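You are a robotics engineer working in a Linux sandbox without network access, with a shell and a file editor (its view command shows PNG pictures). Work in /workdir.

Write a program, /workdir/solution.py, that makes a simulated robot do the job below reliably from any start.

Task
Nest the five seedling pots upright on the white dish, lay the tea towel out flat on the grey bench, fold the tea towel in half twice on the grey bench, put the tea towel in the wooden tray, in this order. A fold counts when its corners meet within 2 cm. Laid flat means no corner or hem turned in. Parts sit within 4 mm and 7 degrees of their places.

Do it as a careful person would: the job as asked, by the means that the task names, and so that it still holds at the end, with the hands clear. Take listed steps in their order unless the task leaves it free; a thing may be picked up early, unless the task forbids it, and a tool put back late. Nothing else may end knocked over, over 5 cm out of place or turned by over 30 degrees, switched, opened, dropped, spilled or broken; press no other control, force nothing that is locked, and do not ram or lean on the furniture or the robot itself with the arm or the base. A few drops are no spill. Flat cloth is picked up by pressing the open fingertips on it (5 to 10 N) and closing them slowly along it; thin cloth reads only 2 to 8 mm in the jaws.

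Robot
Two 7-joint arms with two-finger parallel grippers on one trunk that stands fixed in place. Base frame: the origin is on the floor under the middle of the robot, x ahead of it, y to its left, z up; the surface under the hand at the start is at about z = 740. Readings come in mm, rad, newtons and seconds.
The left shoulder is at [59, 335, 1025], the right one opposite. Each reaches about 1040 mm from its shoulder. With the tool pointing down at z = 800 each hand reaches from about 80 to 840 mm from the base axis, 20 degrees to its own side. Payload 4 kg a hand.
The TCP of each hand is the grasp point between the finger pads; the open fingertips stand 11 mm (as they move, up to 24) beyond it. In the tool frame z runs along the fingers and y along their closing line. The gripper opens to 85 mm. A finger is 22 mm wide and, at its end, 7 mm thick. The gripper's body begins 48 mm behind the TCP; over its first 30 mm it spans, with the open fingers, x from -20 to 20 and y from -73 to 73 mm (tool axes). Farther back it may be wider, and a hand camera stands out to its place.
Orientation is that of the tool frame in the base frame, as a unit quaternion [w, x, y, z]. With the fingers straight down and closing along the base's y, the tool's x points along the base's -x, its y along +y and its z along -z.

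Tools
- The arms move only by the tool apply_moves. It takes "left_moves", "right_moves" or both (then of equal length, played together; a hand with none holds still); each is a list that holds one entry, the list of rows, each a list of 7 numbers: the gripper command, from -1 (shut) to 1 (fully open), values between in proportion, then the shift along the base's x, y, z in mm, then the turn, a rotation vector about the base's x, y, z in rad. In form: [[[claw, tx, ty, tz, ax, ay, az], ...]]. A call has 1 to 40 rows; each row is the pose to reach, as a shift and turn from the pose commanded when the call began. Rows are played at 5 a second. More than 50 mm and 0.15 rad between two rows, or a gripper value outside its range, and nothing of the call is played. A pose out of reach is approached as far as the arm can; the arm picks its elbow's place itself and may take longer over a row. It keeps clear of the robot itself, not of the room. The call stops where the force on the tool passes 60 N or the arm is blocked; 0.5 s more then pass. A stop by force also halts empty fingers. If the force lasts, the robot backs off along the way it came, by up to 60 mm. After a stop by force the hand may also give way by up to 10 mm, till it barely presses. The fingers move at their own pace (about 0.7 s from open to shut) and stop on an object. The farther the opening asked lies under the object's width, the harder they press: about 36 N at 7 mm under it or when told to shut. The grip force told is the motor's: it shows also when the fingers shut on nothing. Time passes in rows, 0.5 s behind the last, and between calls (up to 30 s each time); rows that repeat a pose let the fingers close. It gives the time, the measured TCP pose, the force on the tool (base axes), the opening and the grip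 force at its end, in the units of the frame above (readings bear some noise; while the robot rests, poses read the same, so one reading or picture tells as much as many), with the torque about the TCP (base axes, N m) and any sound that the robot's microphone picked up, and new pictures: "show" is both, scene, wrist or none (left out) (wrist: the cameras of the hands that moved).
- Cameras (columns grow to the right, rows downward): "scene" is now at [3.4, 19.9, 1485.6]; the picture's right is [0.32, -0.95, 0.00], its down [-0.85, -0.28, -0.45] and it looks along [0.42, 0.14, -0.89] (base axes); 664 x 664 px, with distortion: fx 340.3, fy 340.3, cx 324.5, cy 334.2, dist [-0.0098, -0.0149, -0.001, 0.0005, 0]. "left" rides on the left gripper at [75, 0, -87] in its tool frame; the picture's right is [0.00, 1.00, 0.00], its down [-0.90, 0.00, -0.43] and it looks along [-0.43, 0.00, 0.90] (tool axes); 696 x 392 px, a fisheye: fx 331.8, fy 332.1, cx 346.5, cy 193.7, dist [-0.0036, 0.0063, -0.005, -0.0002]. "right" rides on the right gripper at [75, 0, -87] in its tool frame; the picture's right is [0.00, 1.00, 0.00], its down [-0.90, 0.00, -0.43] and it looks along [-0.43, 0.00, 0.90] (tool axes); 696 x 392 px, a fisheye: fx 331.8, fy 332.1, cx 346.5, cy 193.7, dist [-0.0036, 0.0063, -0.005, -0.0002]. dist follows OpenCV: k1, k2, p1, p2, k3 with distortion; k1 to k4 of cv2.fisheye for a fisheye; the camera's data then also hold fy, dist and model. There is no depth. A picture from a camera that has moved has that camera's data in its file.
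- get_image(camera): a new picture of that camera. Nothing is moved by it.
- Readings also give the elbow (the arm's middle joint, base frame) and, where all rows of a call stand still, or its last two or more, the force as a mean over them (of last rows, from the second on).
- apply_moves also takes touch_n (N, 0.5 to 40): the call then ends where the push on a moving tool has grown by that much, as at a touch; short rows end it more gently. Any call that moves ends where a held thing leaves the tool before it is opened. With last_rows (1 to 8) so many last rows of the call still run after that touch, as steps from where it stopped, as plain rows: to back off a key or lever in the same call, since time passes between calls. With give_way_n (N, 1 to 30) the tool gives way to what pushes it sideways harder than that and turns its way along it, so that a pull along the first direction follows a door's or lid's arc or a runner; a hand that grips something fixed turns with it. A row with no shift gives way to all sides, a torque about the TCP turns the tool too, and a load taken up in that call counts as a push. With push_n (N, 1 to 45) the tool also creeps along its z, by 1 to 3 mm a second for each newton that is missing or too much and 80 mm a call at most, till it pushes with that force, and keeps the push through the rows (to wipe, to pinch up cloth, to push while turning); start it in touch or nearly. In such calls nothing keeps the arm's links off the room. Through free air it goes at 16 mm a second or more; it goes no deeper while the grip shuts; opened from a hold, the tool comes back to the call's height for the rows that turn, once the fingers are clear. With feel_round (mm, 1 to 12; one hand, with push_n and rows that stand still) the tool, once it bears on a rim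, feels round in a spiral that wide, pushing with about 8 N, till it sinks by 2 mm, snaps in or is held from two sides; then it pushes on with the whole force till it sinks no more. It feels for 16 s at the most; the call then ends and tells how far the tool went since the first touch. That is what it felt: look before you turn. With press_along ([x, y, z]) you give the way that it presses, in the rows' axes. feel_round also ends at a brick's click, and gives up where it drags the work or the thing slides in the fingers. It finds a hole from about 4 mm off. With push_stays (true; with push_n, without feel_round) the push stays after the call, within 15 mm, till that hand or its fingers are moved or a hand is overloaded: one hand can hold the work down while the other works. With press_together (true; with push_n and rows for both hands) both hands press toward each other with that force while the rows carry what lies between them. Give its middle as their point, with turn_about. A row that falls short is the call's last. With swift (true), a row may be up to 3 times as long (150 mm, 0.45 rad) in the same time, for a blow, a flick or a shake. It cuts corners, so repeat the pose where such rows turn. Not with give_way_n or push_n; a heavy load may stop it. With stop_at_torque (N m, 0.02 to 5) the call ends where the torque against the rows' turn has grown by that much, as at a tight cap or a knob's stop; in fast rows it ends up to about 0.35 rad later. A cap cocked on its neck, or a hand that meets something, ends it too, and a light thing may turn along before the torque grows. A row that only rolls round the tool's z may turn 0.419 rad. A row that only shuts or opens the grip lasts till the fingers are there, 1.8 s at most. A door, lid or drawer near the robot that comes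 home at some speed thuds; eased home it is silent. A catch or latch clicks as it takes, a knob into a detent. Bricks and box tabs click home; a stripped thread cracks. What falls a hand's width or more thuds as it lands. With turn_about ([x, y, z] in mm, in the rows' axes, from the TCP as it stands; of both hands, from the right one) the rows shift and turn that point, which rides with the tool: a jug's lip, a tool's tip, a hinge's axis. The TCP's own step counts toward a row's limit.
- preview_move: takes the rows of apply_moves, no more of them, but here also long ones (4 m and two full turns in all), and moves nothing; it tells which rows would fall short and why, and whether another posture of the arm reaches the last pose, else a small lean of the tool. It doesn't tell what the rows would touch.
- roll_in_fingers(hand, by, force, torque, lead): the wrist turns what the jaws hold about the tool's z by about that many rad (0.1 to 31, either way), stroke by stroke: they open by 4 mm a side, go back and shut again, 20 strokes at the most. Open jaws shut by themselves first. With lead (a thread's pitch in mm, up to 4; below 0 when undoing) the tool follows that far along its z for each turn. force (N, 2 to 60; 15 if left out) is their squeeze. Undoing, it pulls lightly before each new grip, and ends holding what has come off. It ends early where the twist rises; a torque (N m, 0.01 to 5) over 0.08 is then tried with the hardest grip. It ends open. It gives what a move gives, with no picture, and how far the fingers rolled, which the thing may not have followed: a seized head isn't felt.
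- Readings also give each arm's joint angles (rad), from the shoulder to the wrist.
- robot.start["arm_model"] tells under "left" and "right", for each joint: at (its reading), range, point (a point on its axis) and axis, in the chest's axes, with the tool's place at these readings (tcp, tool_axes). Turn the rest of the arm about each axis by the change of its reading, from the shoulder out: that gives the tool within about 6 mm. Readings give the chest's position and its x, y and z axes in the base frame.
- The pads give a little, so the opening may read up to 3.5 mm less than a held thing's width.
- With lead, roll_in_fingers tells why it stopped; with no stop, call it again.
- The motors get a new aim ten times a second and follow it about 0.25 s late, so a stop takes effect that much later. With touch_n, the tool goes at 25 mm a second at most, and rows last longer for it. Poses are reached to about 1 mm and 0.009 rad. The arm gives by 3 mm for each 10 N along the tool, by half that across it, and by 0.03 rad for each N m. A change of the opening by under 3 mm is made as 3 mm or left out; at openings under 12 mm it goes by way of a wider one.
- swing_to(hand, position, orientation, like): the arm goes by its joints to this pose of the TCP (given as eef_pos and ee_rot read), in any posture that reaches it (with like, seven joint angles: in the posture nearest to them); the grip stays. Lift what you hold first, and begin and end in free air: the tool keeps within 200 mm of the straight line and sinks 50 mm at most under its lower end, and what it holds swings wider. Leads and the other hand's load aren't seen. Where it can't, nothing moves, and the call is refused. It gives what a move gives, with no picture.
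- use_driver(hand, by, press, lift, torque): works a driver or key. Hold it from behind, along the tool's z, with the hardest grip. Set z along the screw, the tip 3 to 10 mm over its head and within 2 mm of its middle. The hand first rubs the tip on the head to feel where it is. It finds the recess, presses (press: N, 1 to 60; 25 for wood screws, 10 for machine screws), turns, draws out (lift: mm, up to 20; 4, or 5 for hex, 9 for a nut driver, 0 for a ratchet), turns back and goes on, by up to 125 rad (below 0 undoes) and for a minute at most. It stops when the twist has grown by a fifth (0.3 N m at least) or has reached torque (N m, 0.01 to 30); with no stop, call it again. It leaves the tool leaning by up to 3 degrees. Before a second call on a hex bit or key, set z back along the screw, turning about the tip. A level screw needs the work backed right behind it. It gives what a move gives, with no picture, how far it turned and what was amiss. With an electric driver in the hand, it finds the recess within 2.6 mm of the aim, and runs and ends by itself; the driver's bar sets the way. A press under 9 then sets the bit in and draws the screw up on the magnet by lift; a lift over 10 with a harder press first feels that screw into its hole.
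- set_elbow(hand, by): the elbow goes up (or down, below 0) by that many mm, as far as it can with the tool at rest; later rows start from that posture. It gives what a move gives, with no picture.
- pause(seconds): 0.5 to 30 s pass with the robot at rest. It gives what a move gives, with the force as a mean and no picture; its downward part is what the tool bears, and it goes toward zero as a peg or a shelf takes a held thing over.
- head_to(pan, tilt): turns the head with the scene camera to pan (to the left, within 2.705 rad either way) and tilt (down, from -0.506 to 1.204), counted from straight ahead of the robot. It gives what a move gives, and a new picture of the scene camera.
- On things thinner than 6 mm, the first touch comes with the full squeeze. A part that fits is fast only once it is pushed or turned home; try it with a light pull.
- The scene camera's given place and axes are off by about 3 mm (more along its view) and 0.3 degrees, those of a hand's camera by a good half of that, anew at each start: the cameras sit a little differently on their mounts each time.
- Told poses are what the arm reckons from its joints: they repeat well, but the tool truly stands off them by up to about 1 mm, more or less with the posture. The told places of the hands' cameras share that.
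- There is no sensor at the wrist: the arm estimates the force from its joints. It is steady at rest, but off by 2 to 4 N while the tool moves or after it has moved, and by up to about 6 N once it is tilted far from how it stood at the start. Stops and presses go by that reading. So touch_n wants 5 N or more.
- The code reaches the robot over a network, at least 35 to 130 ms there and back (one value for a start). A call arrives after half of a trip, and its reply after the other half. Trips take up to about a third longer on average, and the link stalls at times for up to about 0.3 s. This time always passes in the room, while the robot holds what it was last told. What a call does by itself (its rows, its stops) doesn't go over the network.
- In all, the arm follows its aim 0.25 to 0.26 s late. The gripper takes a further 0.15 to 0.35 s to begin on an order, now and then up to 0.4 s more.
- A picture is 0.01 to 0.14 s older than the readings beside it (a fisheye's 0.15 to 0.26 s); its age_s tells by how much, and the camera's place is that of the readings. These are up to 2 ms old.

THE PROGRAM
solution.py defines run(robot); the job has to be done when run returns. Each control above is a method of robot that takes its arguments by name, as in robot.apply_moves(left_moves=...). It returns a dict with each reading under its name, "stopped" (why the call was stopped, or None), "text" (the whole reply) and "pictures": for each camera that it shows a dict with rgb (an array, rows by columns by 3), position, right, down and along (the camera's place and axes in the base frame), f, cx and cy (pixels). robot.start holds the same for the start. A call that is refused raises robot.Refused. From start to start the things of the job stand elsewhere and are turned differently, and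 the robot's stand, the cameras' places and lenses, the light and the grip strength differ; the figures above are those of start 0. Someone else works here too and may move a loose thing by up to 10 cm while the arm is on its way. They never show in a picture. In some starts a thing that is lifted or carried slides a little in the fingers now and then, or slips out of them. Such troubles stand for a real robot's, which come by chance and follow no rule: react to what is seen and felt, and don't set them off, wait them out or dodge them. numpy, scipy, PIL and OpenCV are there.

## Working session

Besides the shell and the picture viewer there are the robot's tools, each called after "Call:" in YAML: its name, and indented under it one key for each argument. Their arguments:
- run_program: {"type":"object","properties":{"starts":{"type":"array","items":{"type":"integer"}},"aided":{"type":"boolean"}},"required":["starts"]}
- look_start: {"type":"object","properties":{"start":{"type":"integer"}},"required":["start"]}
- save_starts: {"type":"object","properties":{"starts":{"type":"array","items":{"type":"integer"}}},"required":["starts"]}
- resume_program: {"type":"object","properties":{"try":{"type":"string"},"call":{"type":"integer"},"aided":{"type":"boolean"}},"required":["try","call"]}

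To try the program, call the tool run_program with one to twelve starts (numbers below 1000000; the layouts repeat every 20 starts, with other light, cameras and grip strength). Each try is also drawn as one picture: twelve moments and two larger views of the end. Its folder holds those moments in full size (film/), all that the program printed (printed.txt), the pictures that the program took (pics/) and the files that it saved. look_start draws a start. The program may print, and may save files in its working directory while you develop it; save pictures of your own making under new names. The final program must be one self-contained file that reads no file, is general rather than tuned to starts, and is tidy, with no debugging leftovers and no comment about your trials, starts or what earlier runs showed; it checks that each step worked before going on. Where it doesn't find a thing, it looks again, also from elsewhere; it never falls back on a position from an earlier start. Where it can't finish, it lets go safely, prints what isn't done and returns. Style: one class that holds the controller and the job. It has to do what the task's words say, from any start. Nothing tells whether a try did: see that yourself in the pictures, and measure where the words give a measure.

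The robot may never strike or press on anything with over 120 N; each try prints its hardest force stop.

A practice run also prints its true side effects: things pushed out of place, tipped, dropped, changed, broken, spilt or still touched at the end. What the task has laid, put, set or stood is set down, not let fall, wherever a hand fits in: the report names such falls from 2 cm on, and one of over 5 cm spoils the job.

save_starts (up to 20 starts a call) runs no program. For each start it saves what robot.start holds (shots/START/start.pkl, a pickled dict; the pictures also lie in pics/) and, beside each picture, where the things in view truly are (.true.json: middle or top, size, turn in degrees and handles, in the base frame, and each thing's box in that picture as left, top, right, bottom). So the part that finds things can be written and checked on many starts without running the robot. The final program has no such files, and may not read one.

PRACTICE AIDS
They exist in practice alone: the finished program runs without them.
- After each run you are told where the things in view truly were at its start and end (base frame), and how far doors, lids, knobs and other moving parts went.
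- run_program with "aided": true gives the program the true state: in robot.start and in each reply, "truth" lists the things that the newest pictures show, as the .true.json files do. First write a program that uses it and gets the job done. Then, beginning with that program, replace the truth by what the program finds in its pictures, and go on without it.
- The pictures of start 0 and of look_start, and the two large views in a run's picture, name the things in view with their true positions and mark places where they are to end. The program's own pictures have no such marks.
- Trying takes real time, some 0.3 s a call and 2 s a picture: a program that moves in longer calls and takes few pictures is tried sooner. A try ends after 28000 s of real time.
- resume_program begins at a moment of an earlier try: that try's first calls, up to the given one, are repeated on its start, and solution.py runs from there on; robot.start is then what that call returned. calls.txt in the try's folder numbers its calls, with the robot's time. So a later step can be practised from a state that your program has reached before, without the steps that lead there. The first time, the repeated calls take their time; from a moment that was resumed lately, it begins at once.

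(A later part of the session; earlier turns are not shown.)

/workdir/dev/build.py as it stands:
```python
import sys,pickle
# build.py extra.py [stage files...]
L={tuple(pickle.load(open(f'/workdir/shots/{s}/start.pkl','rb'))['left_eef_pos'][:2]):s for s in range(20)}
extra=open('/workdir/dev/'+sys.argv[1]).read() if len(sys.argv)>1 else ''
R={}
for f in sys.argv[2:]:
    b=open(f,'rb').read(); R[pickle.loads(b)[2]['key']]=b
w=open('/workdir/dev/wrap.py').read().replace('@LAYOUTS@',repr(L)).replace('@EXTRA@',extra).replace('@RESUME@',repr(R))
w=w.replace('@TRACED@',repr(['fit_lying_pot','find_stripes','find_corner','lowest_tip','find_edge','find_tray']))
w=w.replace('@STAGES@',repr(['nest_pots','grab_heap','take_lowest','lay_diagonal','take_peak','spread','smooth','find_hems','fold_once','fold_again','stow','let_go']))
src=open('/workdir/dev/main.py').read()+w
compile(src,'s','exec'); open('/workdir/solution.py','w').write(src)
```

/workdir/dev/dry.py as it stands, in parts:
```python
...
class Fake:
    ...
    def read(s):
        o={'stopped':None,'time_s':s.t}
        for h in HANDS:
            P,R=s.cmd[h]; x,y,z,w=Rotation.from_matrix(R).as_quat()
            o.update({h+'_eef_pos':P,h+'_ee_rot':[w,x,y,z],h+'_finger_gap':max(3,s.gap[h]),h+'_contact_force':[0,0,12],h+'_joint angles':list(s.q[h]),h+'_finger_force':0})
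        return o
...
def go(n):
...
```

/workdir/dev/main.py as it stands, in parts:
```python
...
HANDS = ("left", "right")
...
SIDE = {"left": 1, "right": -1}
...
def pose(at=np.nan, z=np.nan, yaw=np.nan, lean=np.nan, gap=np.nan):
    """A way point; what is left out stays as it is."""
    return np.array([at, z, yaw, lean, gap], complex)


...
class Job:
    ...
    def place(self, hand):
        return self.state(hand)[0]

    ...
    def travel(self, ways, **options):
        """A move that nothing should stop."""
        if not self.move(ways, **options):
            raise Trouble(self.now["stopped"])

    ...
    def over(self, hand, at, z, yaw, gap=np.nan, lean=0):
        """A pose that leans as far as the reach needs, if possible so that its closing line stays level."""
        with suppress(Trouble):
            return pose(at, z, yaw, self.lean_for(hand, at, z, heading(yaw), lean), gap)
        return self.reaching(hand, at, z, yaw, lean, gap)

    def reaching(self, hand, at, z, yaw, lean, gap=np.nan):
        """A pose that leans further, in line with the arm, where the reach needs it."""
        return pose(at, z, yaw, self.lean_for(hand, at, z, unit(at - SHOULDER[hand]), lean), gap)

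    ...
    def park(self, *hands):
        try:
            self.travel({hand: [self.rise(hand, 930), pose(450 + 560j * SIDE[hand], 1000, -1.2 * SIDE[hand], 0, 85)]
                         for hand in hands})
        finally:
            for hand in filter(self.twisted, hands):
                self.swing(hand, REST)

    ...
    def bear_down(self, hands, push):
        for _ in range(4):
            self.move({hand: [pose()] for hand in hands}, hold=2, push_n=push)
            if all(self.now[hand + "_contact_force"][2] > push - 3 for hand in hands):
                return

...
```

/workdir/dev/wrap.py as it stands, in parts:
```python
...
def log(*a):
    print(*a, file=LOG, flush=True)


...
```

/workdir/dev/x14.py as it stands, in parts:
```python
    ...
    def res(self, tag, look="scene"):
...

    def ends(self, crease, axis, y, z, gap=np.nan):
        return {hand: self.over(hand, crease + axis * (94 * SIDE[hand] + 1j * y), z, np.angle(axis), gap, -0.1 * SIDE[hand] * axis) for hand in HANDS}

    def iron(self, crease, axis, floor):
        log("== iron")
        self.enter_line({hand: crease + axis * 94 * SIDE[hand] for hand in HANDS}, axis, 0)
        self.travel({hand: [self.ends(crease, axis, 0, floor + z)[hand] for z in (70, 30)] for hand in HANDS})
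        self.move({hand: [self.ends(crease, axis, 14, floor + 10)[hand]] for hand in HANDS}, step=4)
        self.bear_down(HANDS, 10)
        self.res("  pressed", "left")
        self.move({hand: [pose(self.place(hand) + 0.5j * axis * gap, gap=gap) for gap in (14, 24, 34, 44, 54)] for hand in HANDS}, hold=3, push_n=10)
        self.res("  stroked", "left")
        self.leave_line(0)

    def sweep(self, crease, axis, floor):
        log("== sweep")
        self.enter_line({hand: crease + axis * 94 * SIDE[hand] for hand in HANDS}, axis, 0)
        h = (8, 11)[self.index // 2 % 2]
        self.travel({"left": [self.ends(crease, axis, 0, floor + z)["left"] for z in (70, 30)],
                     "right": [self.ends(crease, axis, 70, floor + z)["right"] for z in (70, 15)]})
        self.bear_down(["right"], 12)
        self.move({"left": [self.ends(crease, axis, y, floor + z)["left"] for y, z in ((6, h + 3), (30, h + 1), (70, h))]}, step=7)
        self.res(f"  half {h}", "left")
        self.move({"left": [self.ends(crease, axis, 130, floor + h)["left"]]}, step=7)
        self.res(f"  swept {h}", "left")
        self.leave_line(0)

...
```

```bash
cd /workdir; sed -n 800,1120p dev/main.py; cat dev/wrap.py; cat dev/dry.py
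```

```text
        self.carry_pairs([both(590, 1090, 0.2, 0.4), both(460, 1000, 0.2, 0.3), both(350, 900, 0.3, 0.2),
                          both(260, 800, 0.35, 0)], step=28)
        peak = self.place("left") + 163 - 160j
        self.go(free, pose(z=785))
        self.go(free, pose(gap=60))
        self.travel({free: [pose(self.place(free) + 50j * SIDE[free], 850), pose(z=930, gap=0)]})
        return peak

    def take_peak(self, hand, length):
        """Exchanges a hand's grip on the hanging towel for a neat one, on a corner that sticks out."""
        for attempt in range(3):
            peak = self.lay_diagonal(self.retake(hand) if attempt else length, hand)
            self.travel({hand: [self.reaching(hand, peak - 3 - 18j, 950, 1.5 * np.pi - PEAK, 0)]}, hold=1)
            with suppress(Trouble):
                corner = find_corner(self.look(hand), peak, -1, -PEAK + np.arange(-6, 7) * 0.08, 100, 16, 0.9)
                if corner.out:
                    spot = corner.at + corner.axis * (TAIL - 26j)
                    self.pinch({hand: (spot, np.angle(-corner.axis) + np.pi / 2, 0)}, 2 * TAIL + 5)
                    if self.holds(hand):
                        return
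        raise Trouble("no corner of the towel sticks out")

    def retake(self, hand):
        """Lets one hand go, lifts the towel by the other and takes its lowest corner again."""
        self.withdraw(hand)
        self.lift(OTHER[hand])
        length = self.take_lowest(OTHER[hand])
        if length < 480:
            raise Trouble("the towel does not hang open")
        return length

    def room(self):
        """From where to where the bench is free between tray and dish."""
        centre, axis, length, width = self.tray
        return centre.imag + abs(axis.imag) * length / 2 + abs(axis.real) * width / 2, self.dish.imag - DISH_RADIUS

    def lane(self):
        return 1j * (np.mean(self.room()) - 5)

    def hang(self):
        """Lifts the towel by two corners of a hem and draws that hem straight; gives half the hands' distance."""
        y = self.lane()
        self.carry({hand: [pose(z=self.height(hand) + 90)] for hand in HANDS}, step=30)
        self.carry_pairs([self.pair(450 + y - 20j, 125, 1030, 0.1), self.pair(540 + y, 125, 1290, 1.0)], step=35)
        wide = self.pair(540 + y, 175, 1290, 1.0)
        self.move({hand: [end] for hand, end in zip(HANDS, wide)}, step=5, touch_n=5)
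        return abs(self.place("left") - self.place("right")) / 2 - 5

    def spread(self):
        """Lays the hanging towel down toward the robot, its free hem trailing."""
        half, y = self.hang(), self.lane()
        self.carry_pairs([self.pair(730 + y, half, 1290, 1.25)], step=22, hold=3)
        way = [(720, 1225, 1.2), (615, 1168, 0.9), (450, 1030, 0.4), (310, 870, 0), (self.edge + 25, 765, 0)]
        self.carry_pairs([self.pair(x + y, half, z, lean) for x, z, lean in way], step=22)
        self.move({hand: [pose(gap=60)] for hand in HANDS})
        self.travel({hand: [pose(self.place(hand) - 10, 790), pose(z=850)] for hand in HANDS}, step=20)
        if any(map(self.twisted, HANDS)):
            self.park(*HANDS)
        self.unwind("right", -0.3)

    def slide(self, starts, middle):
        """Slides the towel under the shut fingertips, till they are side by side about a middle."""
        self.press({hand: (starts[hand], 0, 0) for hand in HANDS}, 0, push=6)
        half = abs(starts["left"] - starts["right"]) / 2 + 1
        goals = {hand: middle + 1j * SIDE[hand] * half for hand in HANDS}
        self.move({hand: [pose(at, lean=self.lean_for(hand, at, BENCH, unit(at - SHOULDER[hand])))] for hand, at in goals.items()},
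                  step=10, push_n=6)
        self.travel({hand: [pose(z=800)] for hand in HANDS}, step=20)

    def view_sides(self, x, z):
        """Pictures of the towel's two long edges, each with the place where that edge is expected."""
        places = {hand: x + self.lane() + 135j * SIDE[hand] for hand in HANDS}
        self.travel({hand: [self.rise(hand, 890), self.over(hand, at, z, INWARD[hand], 85)] for hand, at in places.items()}, hold=1)
        return {hand: (self.look(hand), at) for hand, at in places.items()}

    def smooth(self):
        """Lets the near hem fall open over the bench's edge, then draws the towel back by its far hem."""
        y = self.lane()
        self.slide({hand: self.edge + 145 + y + 105j * SIDE[hand] for hand in HANDS}, self.edge + 25 + y)
        corners = {}
        for hand, (pic, guess) in self.view_sides(self.edge + 310, 900).items():
            with suppress(Trouble):
                corners[hand] = find_corner(pic, guess, SIDE[hand], np.pi + np.arange(-6, 7) * 0.07, 120)
        if not corners:
            raise Trouble("the towel's far hem does not show")
        hem = max(HEM[corner.white] for corner in corners.values())
        starts = {hand: at + axis * (HEM[white] - hem + 18 + 62j * SIDE[hand]) for hand, (at, axis, white, _) in corners.items()}
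        if len(starts) < 2 or not side_by_side(starts["left"], starts["right"], WIDTH - 124):
            hand = max(starts, key=lambda hand: (corners[hand].out, SIDE[hand] * (starts[hand] - y).imag))
            starts[hand] += 20j * SIDE[hand]
            starts[OTHER[hand]] = starts[hand] - 175j * SIDE[hand]
            y += 40j * SIDE[hand]
        self.slide(starts, self.edge + 24 + LENGTH - 18 + y)

    def find_hems(self):
        """The corners of the far hem and of the near one."""
        views = self.view_sides(self.edge + 18 + LENGTH / 2, 960)
        return [{hand: find_corner(pic, middle + way * 220, way * SIDE[hand], np.angle(-way) + np.arange(-7, 8) * 0.06, 100)
                 for hand, (pic, middle) in views.items()} for way in (1, -1)]

    def flatten(self):
        self.take_peak("left", self.take_diagonal())
        self.take_peak("right", self.retake("right"))
        self.spread()
        self.smooth()
        hems = self.find_hems()
        if not lies_flat(*hems):
            raise Trouble("the towel does not lie flat")
        return hems

    # Folding

    def fold_once(self, hems):
        """Lifts the towel by the middles of its long edges and lays it down doubled; gives the crease's middle."""
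        far, near = ({hand: corner.at for hand, corner in hem.items()} for hem in hems)
        axis = unit(sum(far.values()) - sum(near.values()))
        middle = np.mean([*far.values(), *near.values()])
        half = abs(far["left"] + near["left"] - far["right"] - near["right"]) / 4 - 22
        shy = np.clip((95 + middle.imag + half - self.dish.imag) / 130, 0, 0.3)
        self.pinch({hand: (middle + 1j * SIDE[hand] * half * axis, INWARD[hand] + np.angle(axis), 1j * axis * shy * (hand == "left"))
                    for hand in HANDS}, 50)
        low, high = self.room()
        y = 1j * min(max(230, low + WIDTH / 2 + 15), high - WIDTH / 2 - 18)
        self.carry({hand: [pose(z=BENCH + 100)] for hand in HANDS}, step=20)
        self.carry_pairs([self.pair(at, half, z, shy=shy) for at, z in ((middle, 1010), (540 + y, 1050))], step=25)
        self.carry_pairs([self.pair(540 + y, half, 1050, slope=slope, shy=shy) for slope in SWAY], step=25, hold=2)
        self.carry_pairs([self.pair(690 + y, half, 990, 0.6, shy=shy)], step=25, hold=3)
        way = [(660, 970, 0.6), (570, 952, 0.5), (470, 920, 0.3), (330, 770, 0.1), (305, 750, 0.1)]
        self.carry_pairs([self.pair(x + y, half, z, lean, shy=shy) for x, z, lean in way], step=20)
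        self.move({hand: [pose(gap=40)] for hand in HANDS})
        self.travel({hand: [pose(self.place(hand) - 10, 790), pose(z=850)] for hand in HANDS}, step=25)
        return 290 + y

    def check(self, good, complaint):
        if not good:
            raise Trouble(complaint)

    def survey_half(self, crease, white):
        """Checks the first fold; gives the places for both hands on the line midway between the long edges."""
        self.travel({hand: [self.rise(hand, 900), self.over(hand, crease + 150 + 205j * SIDE[hand], 915, INWARD[hand], 85)]
                     for hand in HANDS}, hold=1)
        reach = {}
        for hand in HANDS:
            pic, side = self.look(hand), SIDE[hand]
            edge = crease + 0.5j * side * WIDTH
            first = edge + FOLDED_LENGTH - HEM[white]
            window = (-30, 200, *sorted((-30 * side, 70 * side)))
            end, _, quality = find_stripes(pic, level(BENCH + 5), 5, side * WIDTH, window, first - 85 - 20j * side, 24,
                                           np.pi + np.arange(-3, 4) * 0.04)
            self.check(quality > 0.7 and abs((end - first).real) < 7, "the first fold is not in the middle")
            reach[hand] = stripe_reach(pic, BENCH + 4, edge, 1, 1j * side)
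        self.check(abs(reach["left"] + reach["right"] - 7).max() < 12, "the corners of the first fold do not meet")
        near, far = 0.5j * (reach["left"] - reach["right"])
        return {"left": crease + FOLDED_LENGTH - 28 + far, "right": crease + 24 + near}

    def in_line(self, middle, half, z, axis, lean=0):
        """Poses of both hands on a line that points away from the robot, the left hand farther off.

        The right hand does not lean back under the left arm.
        """
        leans = {"left": 1j * lean - 0.1, "right": 1j * max(lean, 0) + 0.1}
        return [self.reaching(hand, middle + SIDE[hand] * half * axis, z, np.angle(axis), axis * leans[hand]) for hand in HANDS]

    def enter_line(self, places, axis, gap, lean=0):
        """Brings the hands over two places, one behind the other; gives the spots at which to press."""
        self.unwind("left", -0.3)
        self.travel({"right": [self.rise("right", 900), pose(places["right"] - 220j + 20, 900, np.angle(axis), 0.1 * axis, gap)],
                     "left": [self.rise("left", 900), pose(places["left"] + 20 * axis, 900, np.angle(axis), -0.1 * axis, gap)]})
        return {hand: (at, np.angle(axis), axis * (1j * lean - 0.1 * SIDE[hand])) for hand, at in places.items()}

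    def leave_line(self, way):
        """Lifts the open hands off the cloth and takes them apart; the right one stays near."""
        states = {hand: self.state(hand) for hand in HANDS}
        self.travel({hand: [pose(at + way, 800), self.reaching(hand, at + way, 880, yaw, lean)]
                     for hand, (at, _, yaw, lean, _) in states.items()}, step=25)
        self.travel({"right": [pose(self.place("right") - 180j + 20)], "left": [pose(z=930)]})
        self.travel({"left": [pose(self.place("left") + 200j + 30)]})
        self.park("left")

    def fold_again(self, places):
        """Lifts the doubled towel by its middle line and lays it down beside the tray; gives its middle and axis."""
        middle, span = (places["left"] + places["right"]) / 2, places["left"] - places["right"]
        axis, half = unit(span), abs(span) / 2
        self.pinch(self.enter_line(places, axis, 80), 80, layers=2)
        lift = [self.in_line(middle + 1j * y, half, z, axis, lean) for y, z, lean in ((0, 790, 0), (10, 860, 0.45), (20, 915, 0.8))]
        centre, along, _, width = self.tray
        axis = heading(0.65 * np.angle(along))
        end = centre + 1j * along * (width / 2 + 12) + 90j * axis
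        self.carry_pairs([*lift, self.in_line(end + 225j * axis, half, 902, axis, 1.0)], step=20, hold=4)
        way = [(205, 880, 1.0), (140, 865, 1.0), (85, 842, 0.85), (20, 775, 0.55), (0, 757, 0.5)]
        self.carry_pairs([self.in_line(end + 1j * axis * y, half, z, axis, lean) for y, z, lean in way], step=16)
        self.move({hand: [pose(gap=30)] for hand in HANDS})
        self.travel({hand: [pose(self.place(hand) - 45j * axis)] for hand in HANDS}, step=12)
        self.leave_line(-5j)
        return end + 50j * axis, axis

    def survey_quarter(self, middle, axis, white, z):
        """Checks the twice folded towel; gives the middle of its crease and its long axis."""
        view = self.over("right", middle + axis * (30 + 5j), 950, np.angle(1j * axis), 85, 0.25j * axis)
        self.travel({"right": [self.rise("right", 900), view]}, hold=1)
        pic = self.look("right")
        window = (-30, 225, -20, FOLDED_WIDTH + 20)
        guess = middle + axis * (FOLDED_LENGTH / 2 - HEM[white] - 97.5)
        end, back, quality = find_stripes(pic, level(z), 5, FOLDED_WIDTH, window, guess, 45, np.angle(-axis) + np.arange(-4, 5) * 0.05)
        self.check(quality > 0.65, "the towel's top layer is out of shape")
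        axis = -back
        start = end + back * (FOLDED_LENGTH - HEM[white] + 0.5j * FOLDED_WIDTH)
        left, right = (stripe_reach(pic, z - 4, start + 0.5j * way * FOLDED_WIDTH * axis, axis, 1j * way * axis) for way in (1, -1))
        self.check(abs(left + right - 2).max() < 12, "the corners of the second fold do not meet")
        near, far = start - 1j * axis * (FOLDED_WIDTH / 2 + right) + axis * np.array([30, FOLDED_LENGTH - 55])
        axis = unit(far - near)
        return near + axis * (FOLDED_LENGTH / 2 - 30), axis

    def stow(self, crease, axis):
        """Takes the folded towel by its crease and draws it over the rim into the tray.

        One finger of each hand holds the cloth down, and the other sweeps the crease up to it.
        """
        gap, push, half = 64, 14, 96
        at = crease + 1j * axis * (gap - 9)
        self.press(self.enter_line({hand: at + axis * (half * SIDE[hand] - 0.5j * gap) for hand in HANDS}, axis, gap, 0.07), gap, push, 2)
        gaps = [*range(gap - 11, 8, -11), 0]
        self.move({hand: [pose(self.place(hand) + 0.5j * axis * (gap - now), gap=now) for now in gaps] for hand in HANDS}, hold=3, push_n=push)
        centre, along, *_ = self.tray
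        way = [(160, 795, -0.3), (60, 795, -0.3), (10, 778, -0.2), (-25, 761, -0.05), (-45, 757, 0)]
        self.carry_pairs([self.in_line(centre + 1j * along * y, half, z, along, lean) for y, z, lean in way], step=10, hold=2)
        self.move({hand: [pose(self.place(hand) - 0.5j * along * gap, gap=gap) for gap in (14, 24, 34, 44, 54)] for hand in HANDS}, hold=3)
        self.leave_line(0)

    # The whole job

    def let_go(self):
        """Sets down whatever cloth is held and takes the hands clear."""
        self.now = self.robot.pause(seconds=0.5)
        holding = [hand for hand in HANDS if self.gap[hand] < 1 and self.holds(hand) and self.height(hand) > BENCH + 60]
        holder = max(holding, key=self.height, default=None)
        others = sorted(set(HANDS) - {holder}, key=lambda hand: -SIDE[hand] * self.place(hand).imag)
        with suppress(Trouble):
            self.move({hand: [pose(gap=70)] for hand in others})
        for hand in others:
            self.withdraw(hand)
        if holder:
            with suppress(Trouble):
                y, yaw = self.lane(), INWARD[holder] / 2
                self.hoist(holder, max(self.height(holder), 1400))
                self.travel({holder: [pose(FOOT + y), self.reaching(holder, 520 + y, 1150, yaw, 0.6 * heading(yaw)),
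                                      self.over(holder, 480 + y, 950, yaw), self.over(holder, 400 + y, 785, yaw)]}, step=30)
            self.withdraw(holder)

    def withdraw(self, hand):
        for _ in range(3):
            with suppress(Trouble):
                self.go(hand, pose(gap=85))
                return self.park(hand)

    def fold_and_stow(self):
        self.locate_tray()
        hems = self.flatten()
        white = hems[0]["left"].white
        folded = self.fold_again(self.survey_half(self.fold_once(hems), white))
        folded = self.survey_quarter(*folded, white, BENCH + 11)
        self.park(*HANDS)
        self.locate_tray()
        self.stow(*folded)
        self.survey_quarter(*self.tray[:2], white, BENCH + 17)

    def handle_towel(self):
        for _ in range(20):
            try:
                return self.fold_and_stow()
            except Trouble as trouble:
                print("Starting the towel again:", trouble)
                self.let_go()
        raise Trouble("the towel could not be folded")

    def work(self):
        self.park(*HANDS)
        self.nest_pots()
        self.park("left")
        self.handle_towel()
        self.park(*HANDS)


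def run(robot):
    Job(robot).work()


# ---------------------------------------------------------------- development harness
import inspect, json, pickle, time, traceback

LAYOUTS = @LAYOUTS@
T0 = time.time()
LOG = open("log.txt", "w")


def rnd(v):
    if isinstance(v, (tuple, list)):
        return "(" + ", ".join(rnd(x) for x in v) + ")"
    if isinstance(v, np.ndarray):
        return rnd(v.tolist()) if v.ndim else rnd(v.item())
    if isinstance(v, complex):
        return f"{v.real:.1f}{v.imag:+.1f}j" if abs(v) > 1.01 or v == 0 else f"<{np.degrees(np.angle(v)):.1f}"
    if isinstance(v, (float, np.floating)):
        return f"{v:.2f}" if abs(v) < 10 else f"{v:.1f}"
    return str(v)[:60]


def log(*a):
    print(*a, file=LOG, flush=True)


def traced(f):
    def g(*a, **k):
        out = f(*a, **k)
        log("     ", f.__name__, "->", rnd(out))
        return out
    return g


for _n in @TRACED@:
    if _n in globals():
        globals()[_n] = traced(globals()[_n])


def where():
    skip = ("where", "play", "move", "go", "travel", "carry", "carry_pairs", "look", "g", "<dictcomp>", "<listcomp>", "<genexpr>", "overview", "pinch", "<lambda>", "press", "press_in_line")
    f = inspect.currentframe()
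    while f.f_code.co_name in skip:
        f = f.f_back
    return f"{f.f_code.co_name}_{f.f_lineno}"


class Counter:
    def __init__(self, robot):
        self.robot, self.start, self.Refused, self.n = robot, robot.start, robot.Refused, 0

    def __getattr__(self, name):
        def call(**k):
            self.n += 1
            return getattr(self.robot, name)(**k)
        return call


def staged(name):
    def g(self, *a):
        log(f"== {name}{rnd(a)[:40]} after call {self.robot.n}")
        return getattr(Job, name)(self, *a)
    return g


class Dev(Job):
    def __init__(self, robot):
        super().__init__(Counter(robot))
        self.layout = LAYOUTS[min(LAYOUTS, key=lambda k: abs(np.array(k) - robot.start["left_eef_pos"][:2]).sum())]
        self.shots, self.calls, self.truth = 0, 0, []

    def play(self, rows, options):
        try:
            ok = super().play(rows, options)
        except Trouble as t:
            log("TROUBLE", where(), t, self.now.get("stopped"))
            raise
        s = self.now
        log(f"{s['time_s']:.0f}s/{time.time()-T0:.0f} {where()}", *[
            f"| {h[0]} {rnd(self.place(h))} z{self.height(h):.1f} F{s[h+'_contact_force']} gap {s[h+'_finger_gap']} gf {s[h+'_finger_force']:.0f} J{np.round(s[h+'_joint angles'],1).tolist()}".replace(", ", ",")
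            + (f" MISS {self.miss({h: rows[-1][h]}):.0f}" if self.miss({h: rows[-1][h]}) > 8 and not options else "")
            for h in rows[0]], ("STOP " + s["stopped"][:90]) if s["stopped"] else "")
        return ok

    def look(self, camera):
        r = self.robot.get_image(camera=camera)
        pic = r["pictures"][camera]
        self.shots += 1
        self.truth = r.get("truth") or []
        name = f"s{self.shots:03d}_{where()}_{camera}"
        keep = {k: v for k, v in self.now.items() if k not in ("pictures", "text", "arm_model", "truth")}
        pickle.dump({"pic": pic, "truth": self.truth, "state": keep}, open(name + ".pkl", "wb"))
        t = [t for t in self.truth if t["name"] == "tea towel"]
        if t:
            self.own = np.array(t[0]["own_corners"])
        log("   ", name, *([np.array(t[0]["own_corners"]).astype(int).tolist(), "open", t[0].get("lies_open")] if t and "pot" not in name else []))
        return with_layers(pic)

@EXTRA@

for _n in @STAGES@:
    if hasattr(Job, _n) and _n not in vars(Dev):
        setattr(Dev, _n, staged(_n))
RESUME = @RESUME@


def run(robot):
    job = Dev(robot)
    try:
        key = min(RESUME, key=lambda k: abs(np.array(k) - [*robot.start["left_eef_pos"], *robot.start["right_eef_pos"]]).sum()) if RESUME and robot.start["time_s"] > 0 else None
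        if key:
            name, args, state, job.robot.n = pickle.loads(RESUME[key])
            vars(job).update(state)
            log("resumed at", name, job.robot.n, "time", robot.start["time_s"])
            job.resumed(name, args)
        else:
            job.work()
    except Exception:
        log(traceback.format_exc())
        print(traceback.format_exc()[-300:])
        job.look("scene")
"""Kinematic dry run with stubbed vision: catches Python errors, reach problems and arm clashes."""
import sys,json,pickle,inspect; sys.path.insert(0,'dev')
import numpy as np, main, geo
from main import *
def seg(a,b,c,d):
    t=np.linspace(0,1,12)[:,None]; return np.linalg.norm((a+t*(b-a))[:,None]-(c+t*(d-c))[None],axis=2).min()
class Fake:
    class Refused(Exception): pass
    def __init__(s,S):
        s.start=S; s.q={h:np.array(S[h+'_joint angles']) for h in HANDS}; s.gap={h:85 for h in HANDS}; s.t=0; s.said={}
        s.cmd={h:geo.fk(h,s.q[h])[:2] for h in HANDS}; s.start=dict(S,**s.read())
    def read(s):
        o={'stopped':None,'time_s':s.t}
        for h in HANDS:
            P,R=s.cmd[h]; x,y,z,w=Rotation.from_matrix(R).as_quat()
            o.update({h+'_eef_pos':P,h+'_ee_rot':[w,x,y,z],h+'_finger_gap':max(3,s.gap[h]),h+'_contact_force':[0,0,12],h+'_joint angles':list(s.q[h]),h+'_finger_force':0})
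        return o
    def say(s,kind,v):
        f=[x for x in inspect.stack() if x.function not in ('say','apply_moves','play','move','go','travel','carry','carry_pairs','press','pinch','bear_down','slide','shut','arc','stroke')][0]
        k=(f.function,f.lineno,kind); s.said[k]=max(s.said.get(k,-1e9),round(v,2))
    def apply_moves(s,left_moves=None,right_moves=None,**k):
        mv={h:m[0] for h,m in zip(HANDS,(left_moves,right_moves)) if m}
        base=dict(s.cmd); n=len(list(mv.values())[0]); assert n<=40
        for h,m in mv.items():
            m=np.array([[0]*7]+m); assert np.linalg.norm(np.diff(m[:,1:4],axis=0),axis=1).max()<=50
            r=Rotation.from_rotvec(m[:,4:]); assert (r[1:]*r[:-1].inv()).magnitude().max()<=0.15
        for i in range(n):
            for h,m in mv.items():
                p=base[h][0]+m[i][1:4]; r=Rotation.from_rotvec(m[i][4:])*Rotation.from_matrix(base[h][1])
                q=s.q[h].copy(); q[2]*=0.9
                s.q[h],e,er=geo.ik(h,p,r,q,40); s.cmd[h]=p,r.as_matrix(); s.gap[h]=(m[i][0]+1)*42.5
                if e>2 or er>0.02: s.say(h+' short',e+100*er)
            C={}
            for h in HANDS:
                P,R,pts,_=geo.fk(h,s.q[h])
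                C[h]=[(pts[1],pts[3],50),(pts[3],pts[5],47),(pts[5],P-R[:,2]*100,47),(P-R[:,2]*100,P+R[:,2]*15,22),(P-R[:,2]*110+R[:,0]*30,P-R[:,2]*100+R[:,0]*80,28),(P-R[:,2]*150,P-R[:,2]*150-R[:,0]*55,28)]
            N=['upper','fore','wrist','fingers','camera','back']
            d,i1,i2=min((seg(a,b,c,e)-r1-r2,i1,i2) for i1,(a,b,r1) in enumerate(C['left']) for i2,(c,e,r2) in enumerate(C['right']))
            if d<20: s.say(f'clash {N[i1]}/{N[i2]}',-d)
            for h in HANDS:
                d=min(seg(a,b,np.array([3,10,740.]),np.array([3,20,1520.]))-r-50 for a,b,r in C[h])
                if d<0: s.say('trunk',-d)
                if s.stack is not None:
                    d=min(seg(a,b,s.stack-[0,0,100],s.stack)-r-29 for a,b,r in C[h])
                    if d<30: s.say('stack',-d)
        s.t+=n*.2+.5
        return s.read()
    stack=None
    def head_to(s,**k): return s.read()
    def swing_to(s,hand,like,**k):
        P,R=s.cmd[hand]; s.q[hand]=geo.ik(hand,P,Rotation.from_matrix(R),like)[0]; s.say('swing '+hand,1); return s.read()
    def pause(s,**k): return s.read()
    def get_image(s,camera): return s.start
DX,DY=0,0
def go(n):
    S=pickle.load(open(f'shots/{n}/start.pkl','rb'))
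    T=json.load(open(f'shots/{n}/pics/000_left.true.json'))['things']+json.load(open(f'shots/{n}/pics/000_scene.true.json'))['things']
    pots=list({complex(*t['centre'][:2]) for t in T if t['name']=='seedling pot'}); dish=[complex(*t['centre'][:2]) for t in T if t['name']=='white dish'][0]
    main.find_pots=lambda pic,z:list(pots); main.find_dish=lambda *a:(dish,1); main.fit_rim=lambda pic,l,g,z,*a:(g,z,1)
    def fs(pic,plane,count,width,window,guess,reach,angles):
        ax=heading(np.mean(angles)); return guess-ax*complex(window[0]+window[1],window[2]+window[3])/2,ax,1
    main.find_stripes=fs; main.hanging_outline=lambda *a:np.array([900.]); main.lowest_tip=lambda *a:np.array([540+DX,DY,950.])
    def fc(pic,guess,side,bearings,reach,span=60,least=0):
        ax=heading(np.mean(bearings)); return Corner(guess-ax*(26+35j*side),ax,bool(ax.real>0),True)
    main.stripe_reach=lambda *a:np.array([1.,1.]); main.find_corner=fc; main.find_edge=lambda *a:181.
    tr=[t for t in T if t['name']=='wooden tray'][0]; ax=heading(np.radians(tr['yaw'])); ax=ax if abs(ax.real)>.7 else 1j*ax
    main.find_tray=lambda p:(complex(*tr['centre'][:2]),ax*np.sign(ax.real),315,235)
    R=Fake(S)
    ns=dict(vars(main),log=lambda *a:0,rnd=str,traceback=__import__('traceback'))
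    exec('class X(Job):\n    pass\n'+(open('dev/'+EXTRA).read() if EXTRA else ''),ns)
    class D(ns['X']):
        layout=n; own=np.array([[500,40,741],[500,45,741],[500,380,741],[500,385,741.]]); truth=[dict(name='tea towel',corners=[[280,50,741],[520,50,741],[280,230,741],[520,230,741]])]
        DRY=True
        def let_go(s):
            import traceback; traceback.print_exc(); raise SystemExit
        def survey_half(s,m,w):
            y=m.imag; s.own=np.array([[620,y-172,741],[615,y-177,741],[615,y+167,741],[620,y+172,741.]])
            return ns['X'].survey_half(s,m,w)
        def take_lowest(s,h): Job.take_lowest(s,h); return 570
        def has_pot(s): return True
        def locate_stack(s,pic): pass
        def flatten(s): R.stack=np.array([dish.real,dish.imag,850]); return Job.flatten(s)
    D(R).work()
    print(n,'time',round(R.t)); 
    for k,v in R.said.items(): print('   ',k,v)
EXTRA=sys.argv[1] if not sys.argv[1].isdigit() else ''
for n in sys.argv[1+bool(EXTRA):]: go(int(n))
```

```bash
cd /workdir; python - <<'E'
s=open('dev/x14.py').read()
s=s.replace('''        log("== iron")
''','''        log("== iron")
        self.park(*HANDS)
''').replace('''        log("== sweep")
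''','''        log("== sweep")
        self.park(*HANDS)
''')
s=s.replace("return {hand: self.over(hand, crease + axis * (94 * SIDE[hand] + 1j * y), z, np.angle(axis), gap, -0.1 * SIDE[hand] * axis) for hand in HANDS}",
"return {hand: self.reaching(hand, crease + axis * (94 * SIDE[hand] + 1j * y), z, np.angle(axis), -0.1 * SIDE[hand] * axis, gap) for hand in HANDS}")
open('dev/x14.py','w').write(s)
E
python dev/build.py x14.py; python dev/dry.py x14.py 8 19 0 2>&1 | grep -v " -[0-9]" | head -120
```

```text
8 time 363
19 time 365
    ('leave_line', 973, 'clash back/camera') 15.01
    ('leave_line', 975, 'clash back/camera') 1.08
    ('enter_line', 966, 'left short') 82.31
    ('iron', 79, 'clash fore/fore') 34.2
    ('iron', 80, 'clash fore/fore') 33.11
    ('leave_line', 973, 'clash fore/fore') 23.06
    ('stow', 1025, 'clash back/camera') 2.74
    ('stow', 1026, 'clash back/camera') 5.05
    ('iron', 78, 'left short') 63.71
    ('iron', 78, 'clash fore/wrist') 27.3
    ('iron', 79, 'clash fore/wrist') 32.27
    ('iron', 82, 'clash fore/fore') 30.96
    ('swing_to', 51, 'swing left') 1
    ('sweep', 91, 'left short') 66.36
    ('sweep', 91, 'clash back/camera') 10.33
    ('sweep', 91, 'clash fore/wrist') 73.08
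    ('sweep', 93, 'clash fore/wrist') 73.13
    ('sweep', 94, 'clash fore/wrist') 72.41
    ('sweep', 94, 'clash fore/fore') 60.78
    ('sweep', 96, 'clash fore/fore') 10.06
0 time 363
    ('enter_line', 966, 'left short') 36.32
    ('sweep', 91, 'left short') 25.47
    ('iron', 78, 'left short') 23.69
```

```bash
cd /workdir; python - <<'E'
s=open('dev/x14.py').read()
a=s.index("    def ends(self"); b=s.index("    def survey_quarter")
s=s[:a]+'''    def end(self, crease, axis, y, z, gap=0):
        return self.over("right", crease + axis * (96 + 1j * y), z, np.angle(axis), gap)

    def iron(self, crease, axis, floor):
        log("== iron")
        self.travel({"right": [self.end(crease, axis, 0, floor + z) for z in (130, 30)]})
        self.go("right", self.end(crease, axis, 14, floor + 10), step=4)
        self.bear_down(["right"], 10)
        self.res("  pressed", "right")
        self.go("right", *(pose(self.place("right") + 0.5j * axis * gap, gap=gap) for gap in (14, 24, 34, 44, 54)), hold=3, push_n=10)
        self.res("  stroked", "right")
        self.go("right", pose(z=800), step=15)

    def sweep(self, crease, axis, floor):
        log("== sweep")
        h = (8, 11)[self.index // 2 % 2]
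        self.travel({"right": [self.end(crease, axis, -6, floor + z) for z in (130, 30)]})
        self.go("right", *(self.end(crease, axis, y, floor + z) for y, z in ((2, h + 4), (30, h + 1), (70, h))), step=7)
        self.res(f"  half {h}", "right")
        self.go("right", self.end(crease, axis, 130, floor + h), step=7)
        self.res(f"  swept {h}", "right")
        self.go("right", pose(z=800), step=15)

'''+s[b:]
open('dev/x14.py','w').write(s)
E
python dev/build.py x14.py; python dev/dry.py x14.py 8 19 0 2 3 4 9 10 12 13 14 17 1 2>&1 | grep -v " -[0-9]" | head -120
```

```text
8 time 328
19 time 328
    ('leave_line', 973, 'clash back/camera') 12.14
    ('leave_line', 975, 'clash back/camera') 1.08
    ('enter_line', 966, 'left short') 4.9
    ('stow', 1025, 'clash back/camera') 2.74
    ('stow', 1026, 'clash back/camera') 5.05
0 time 326
2 time 326
3 time 328
4 time 328
    ('leave_line', 973, 'clash back/camera') 7.11
9 time 327
10 time 326
12 time 327
13 time 327
14 time 328
    ('leave_line', 973, 'clash back/camera') 3.3
17 time 326
1 time 326
```

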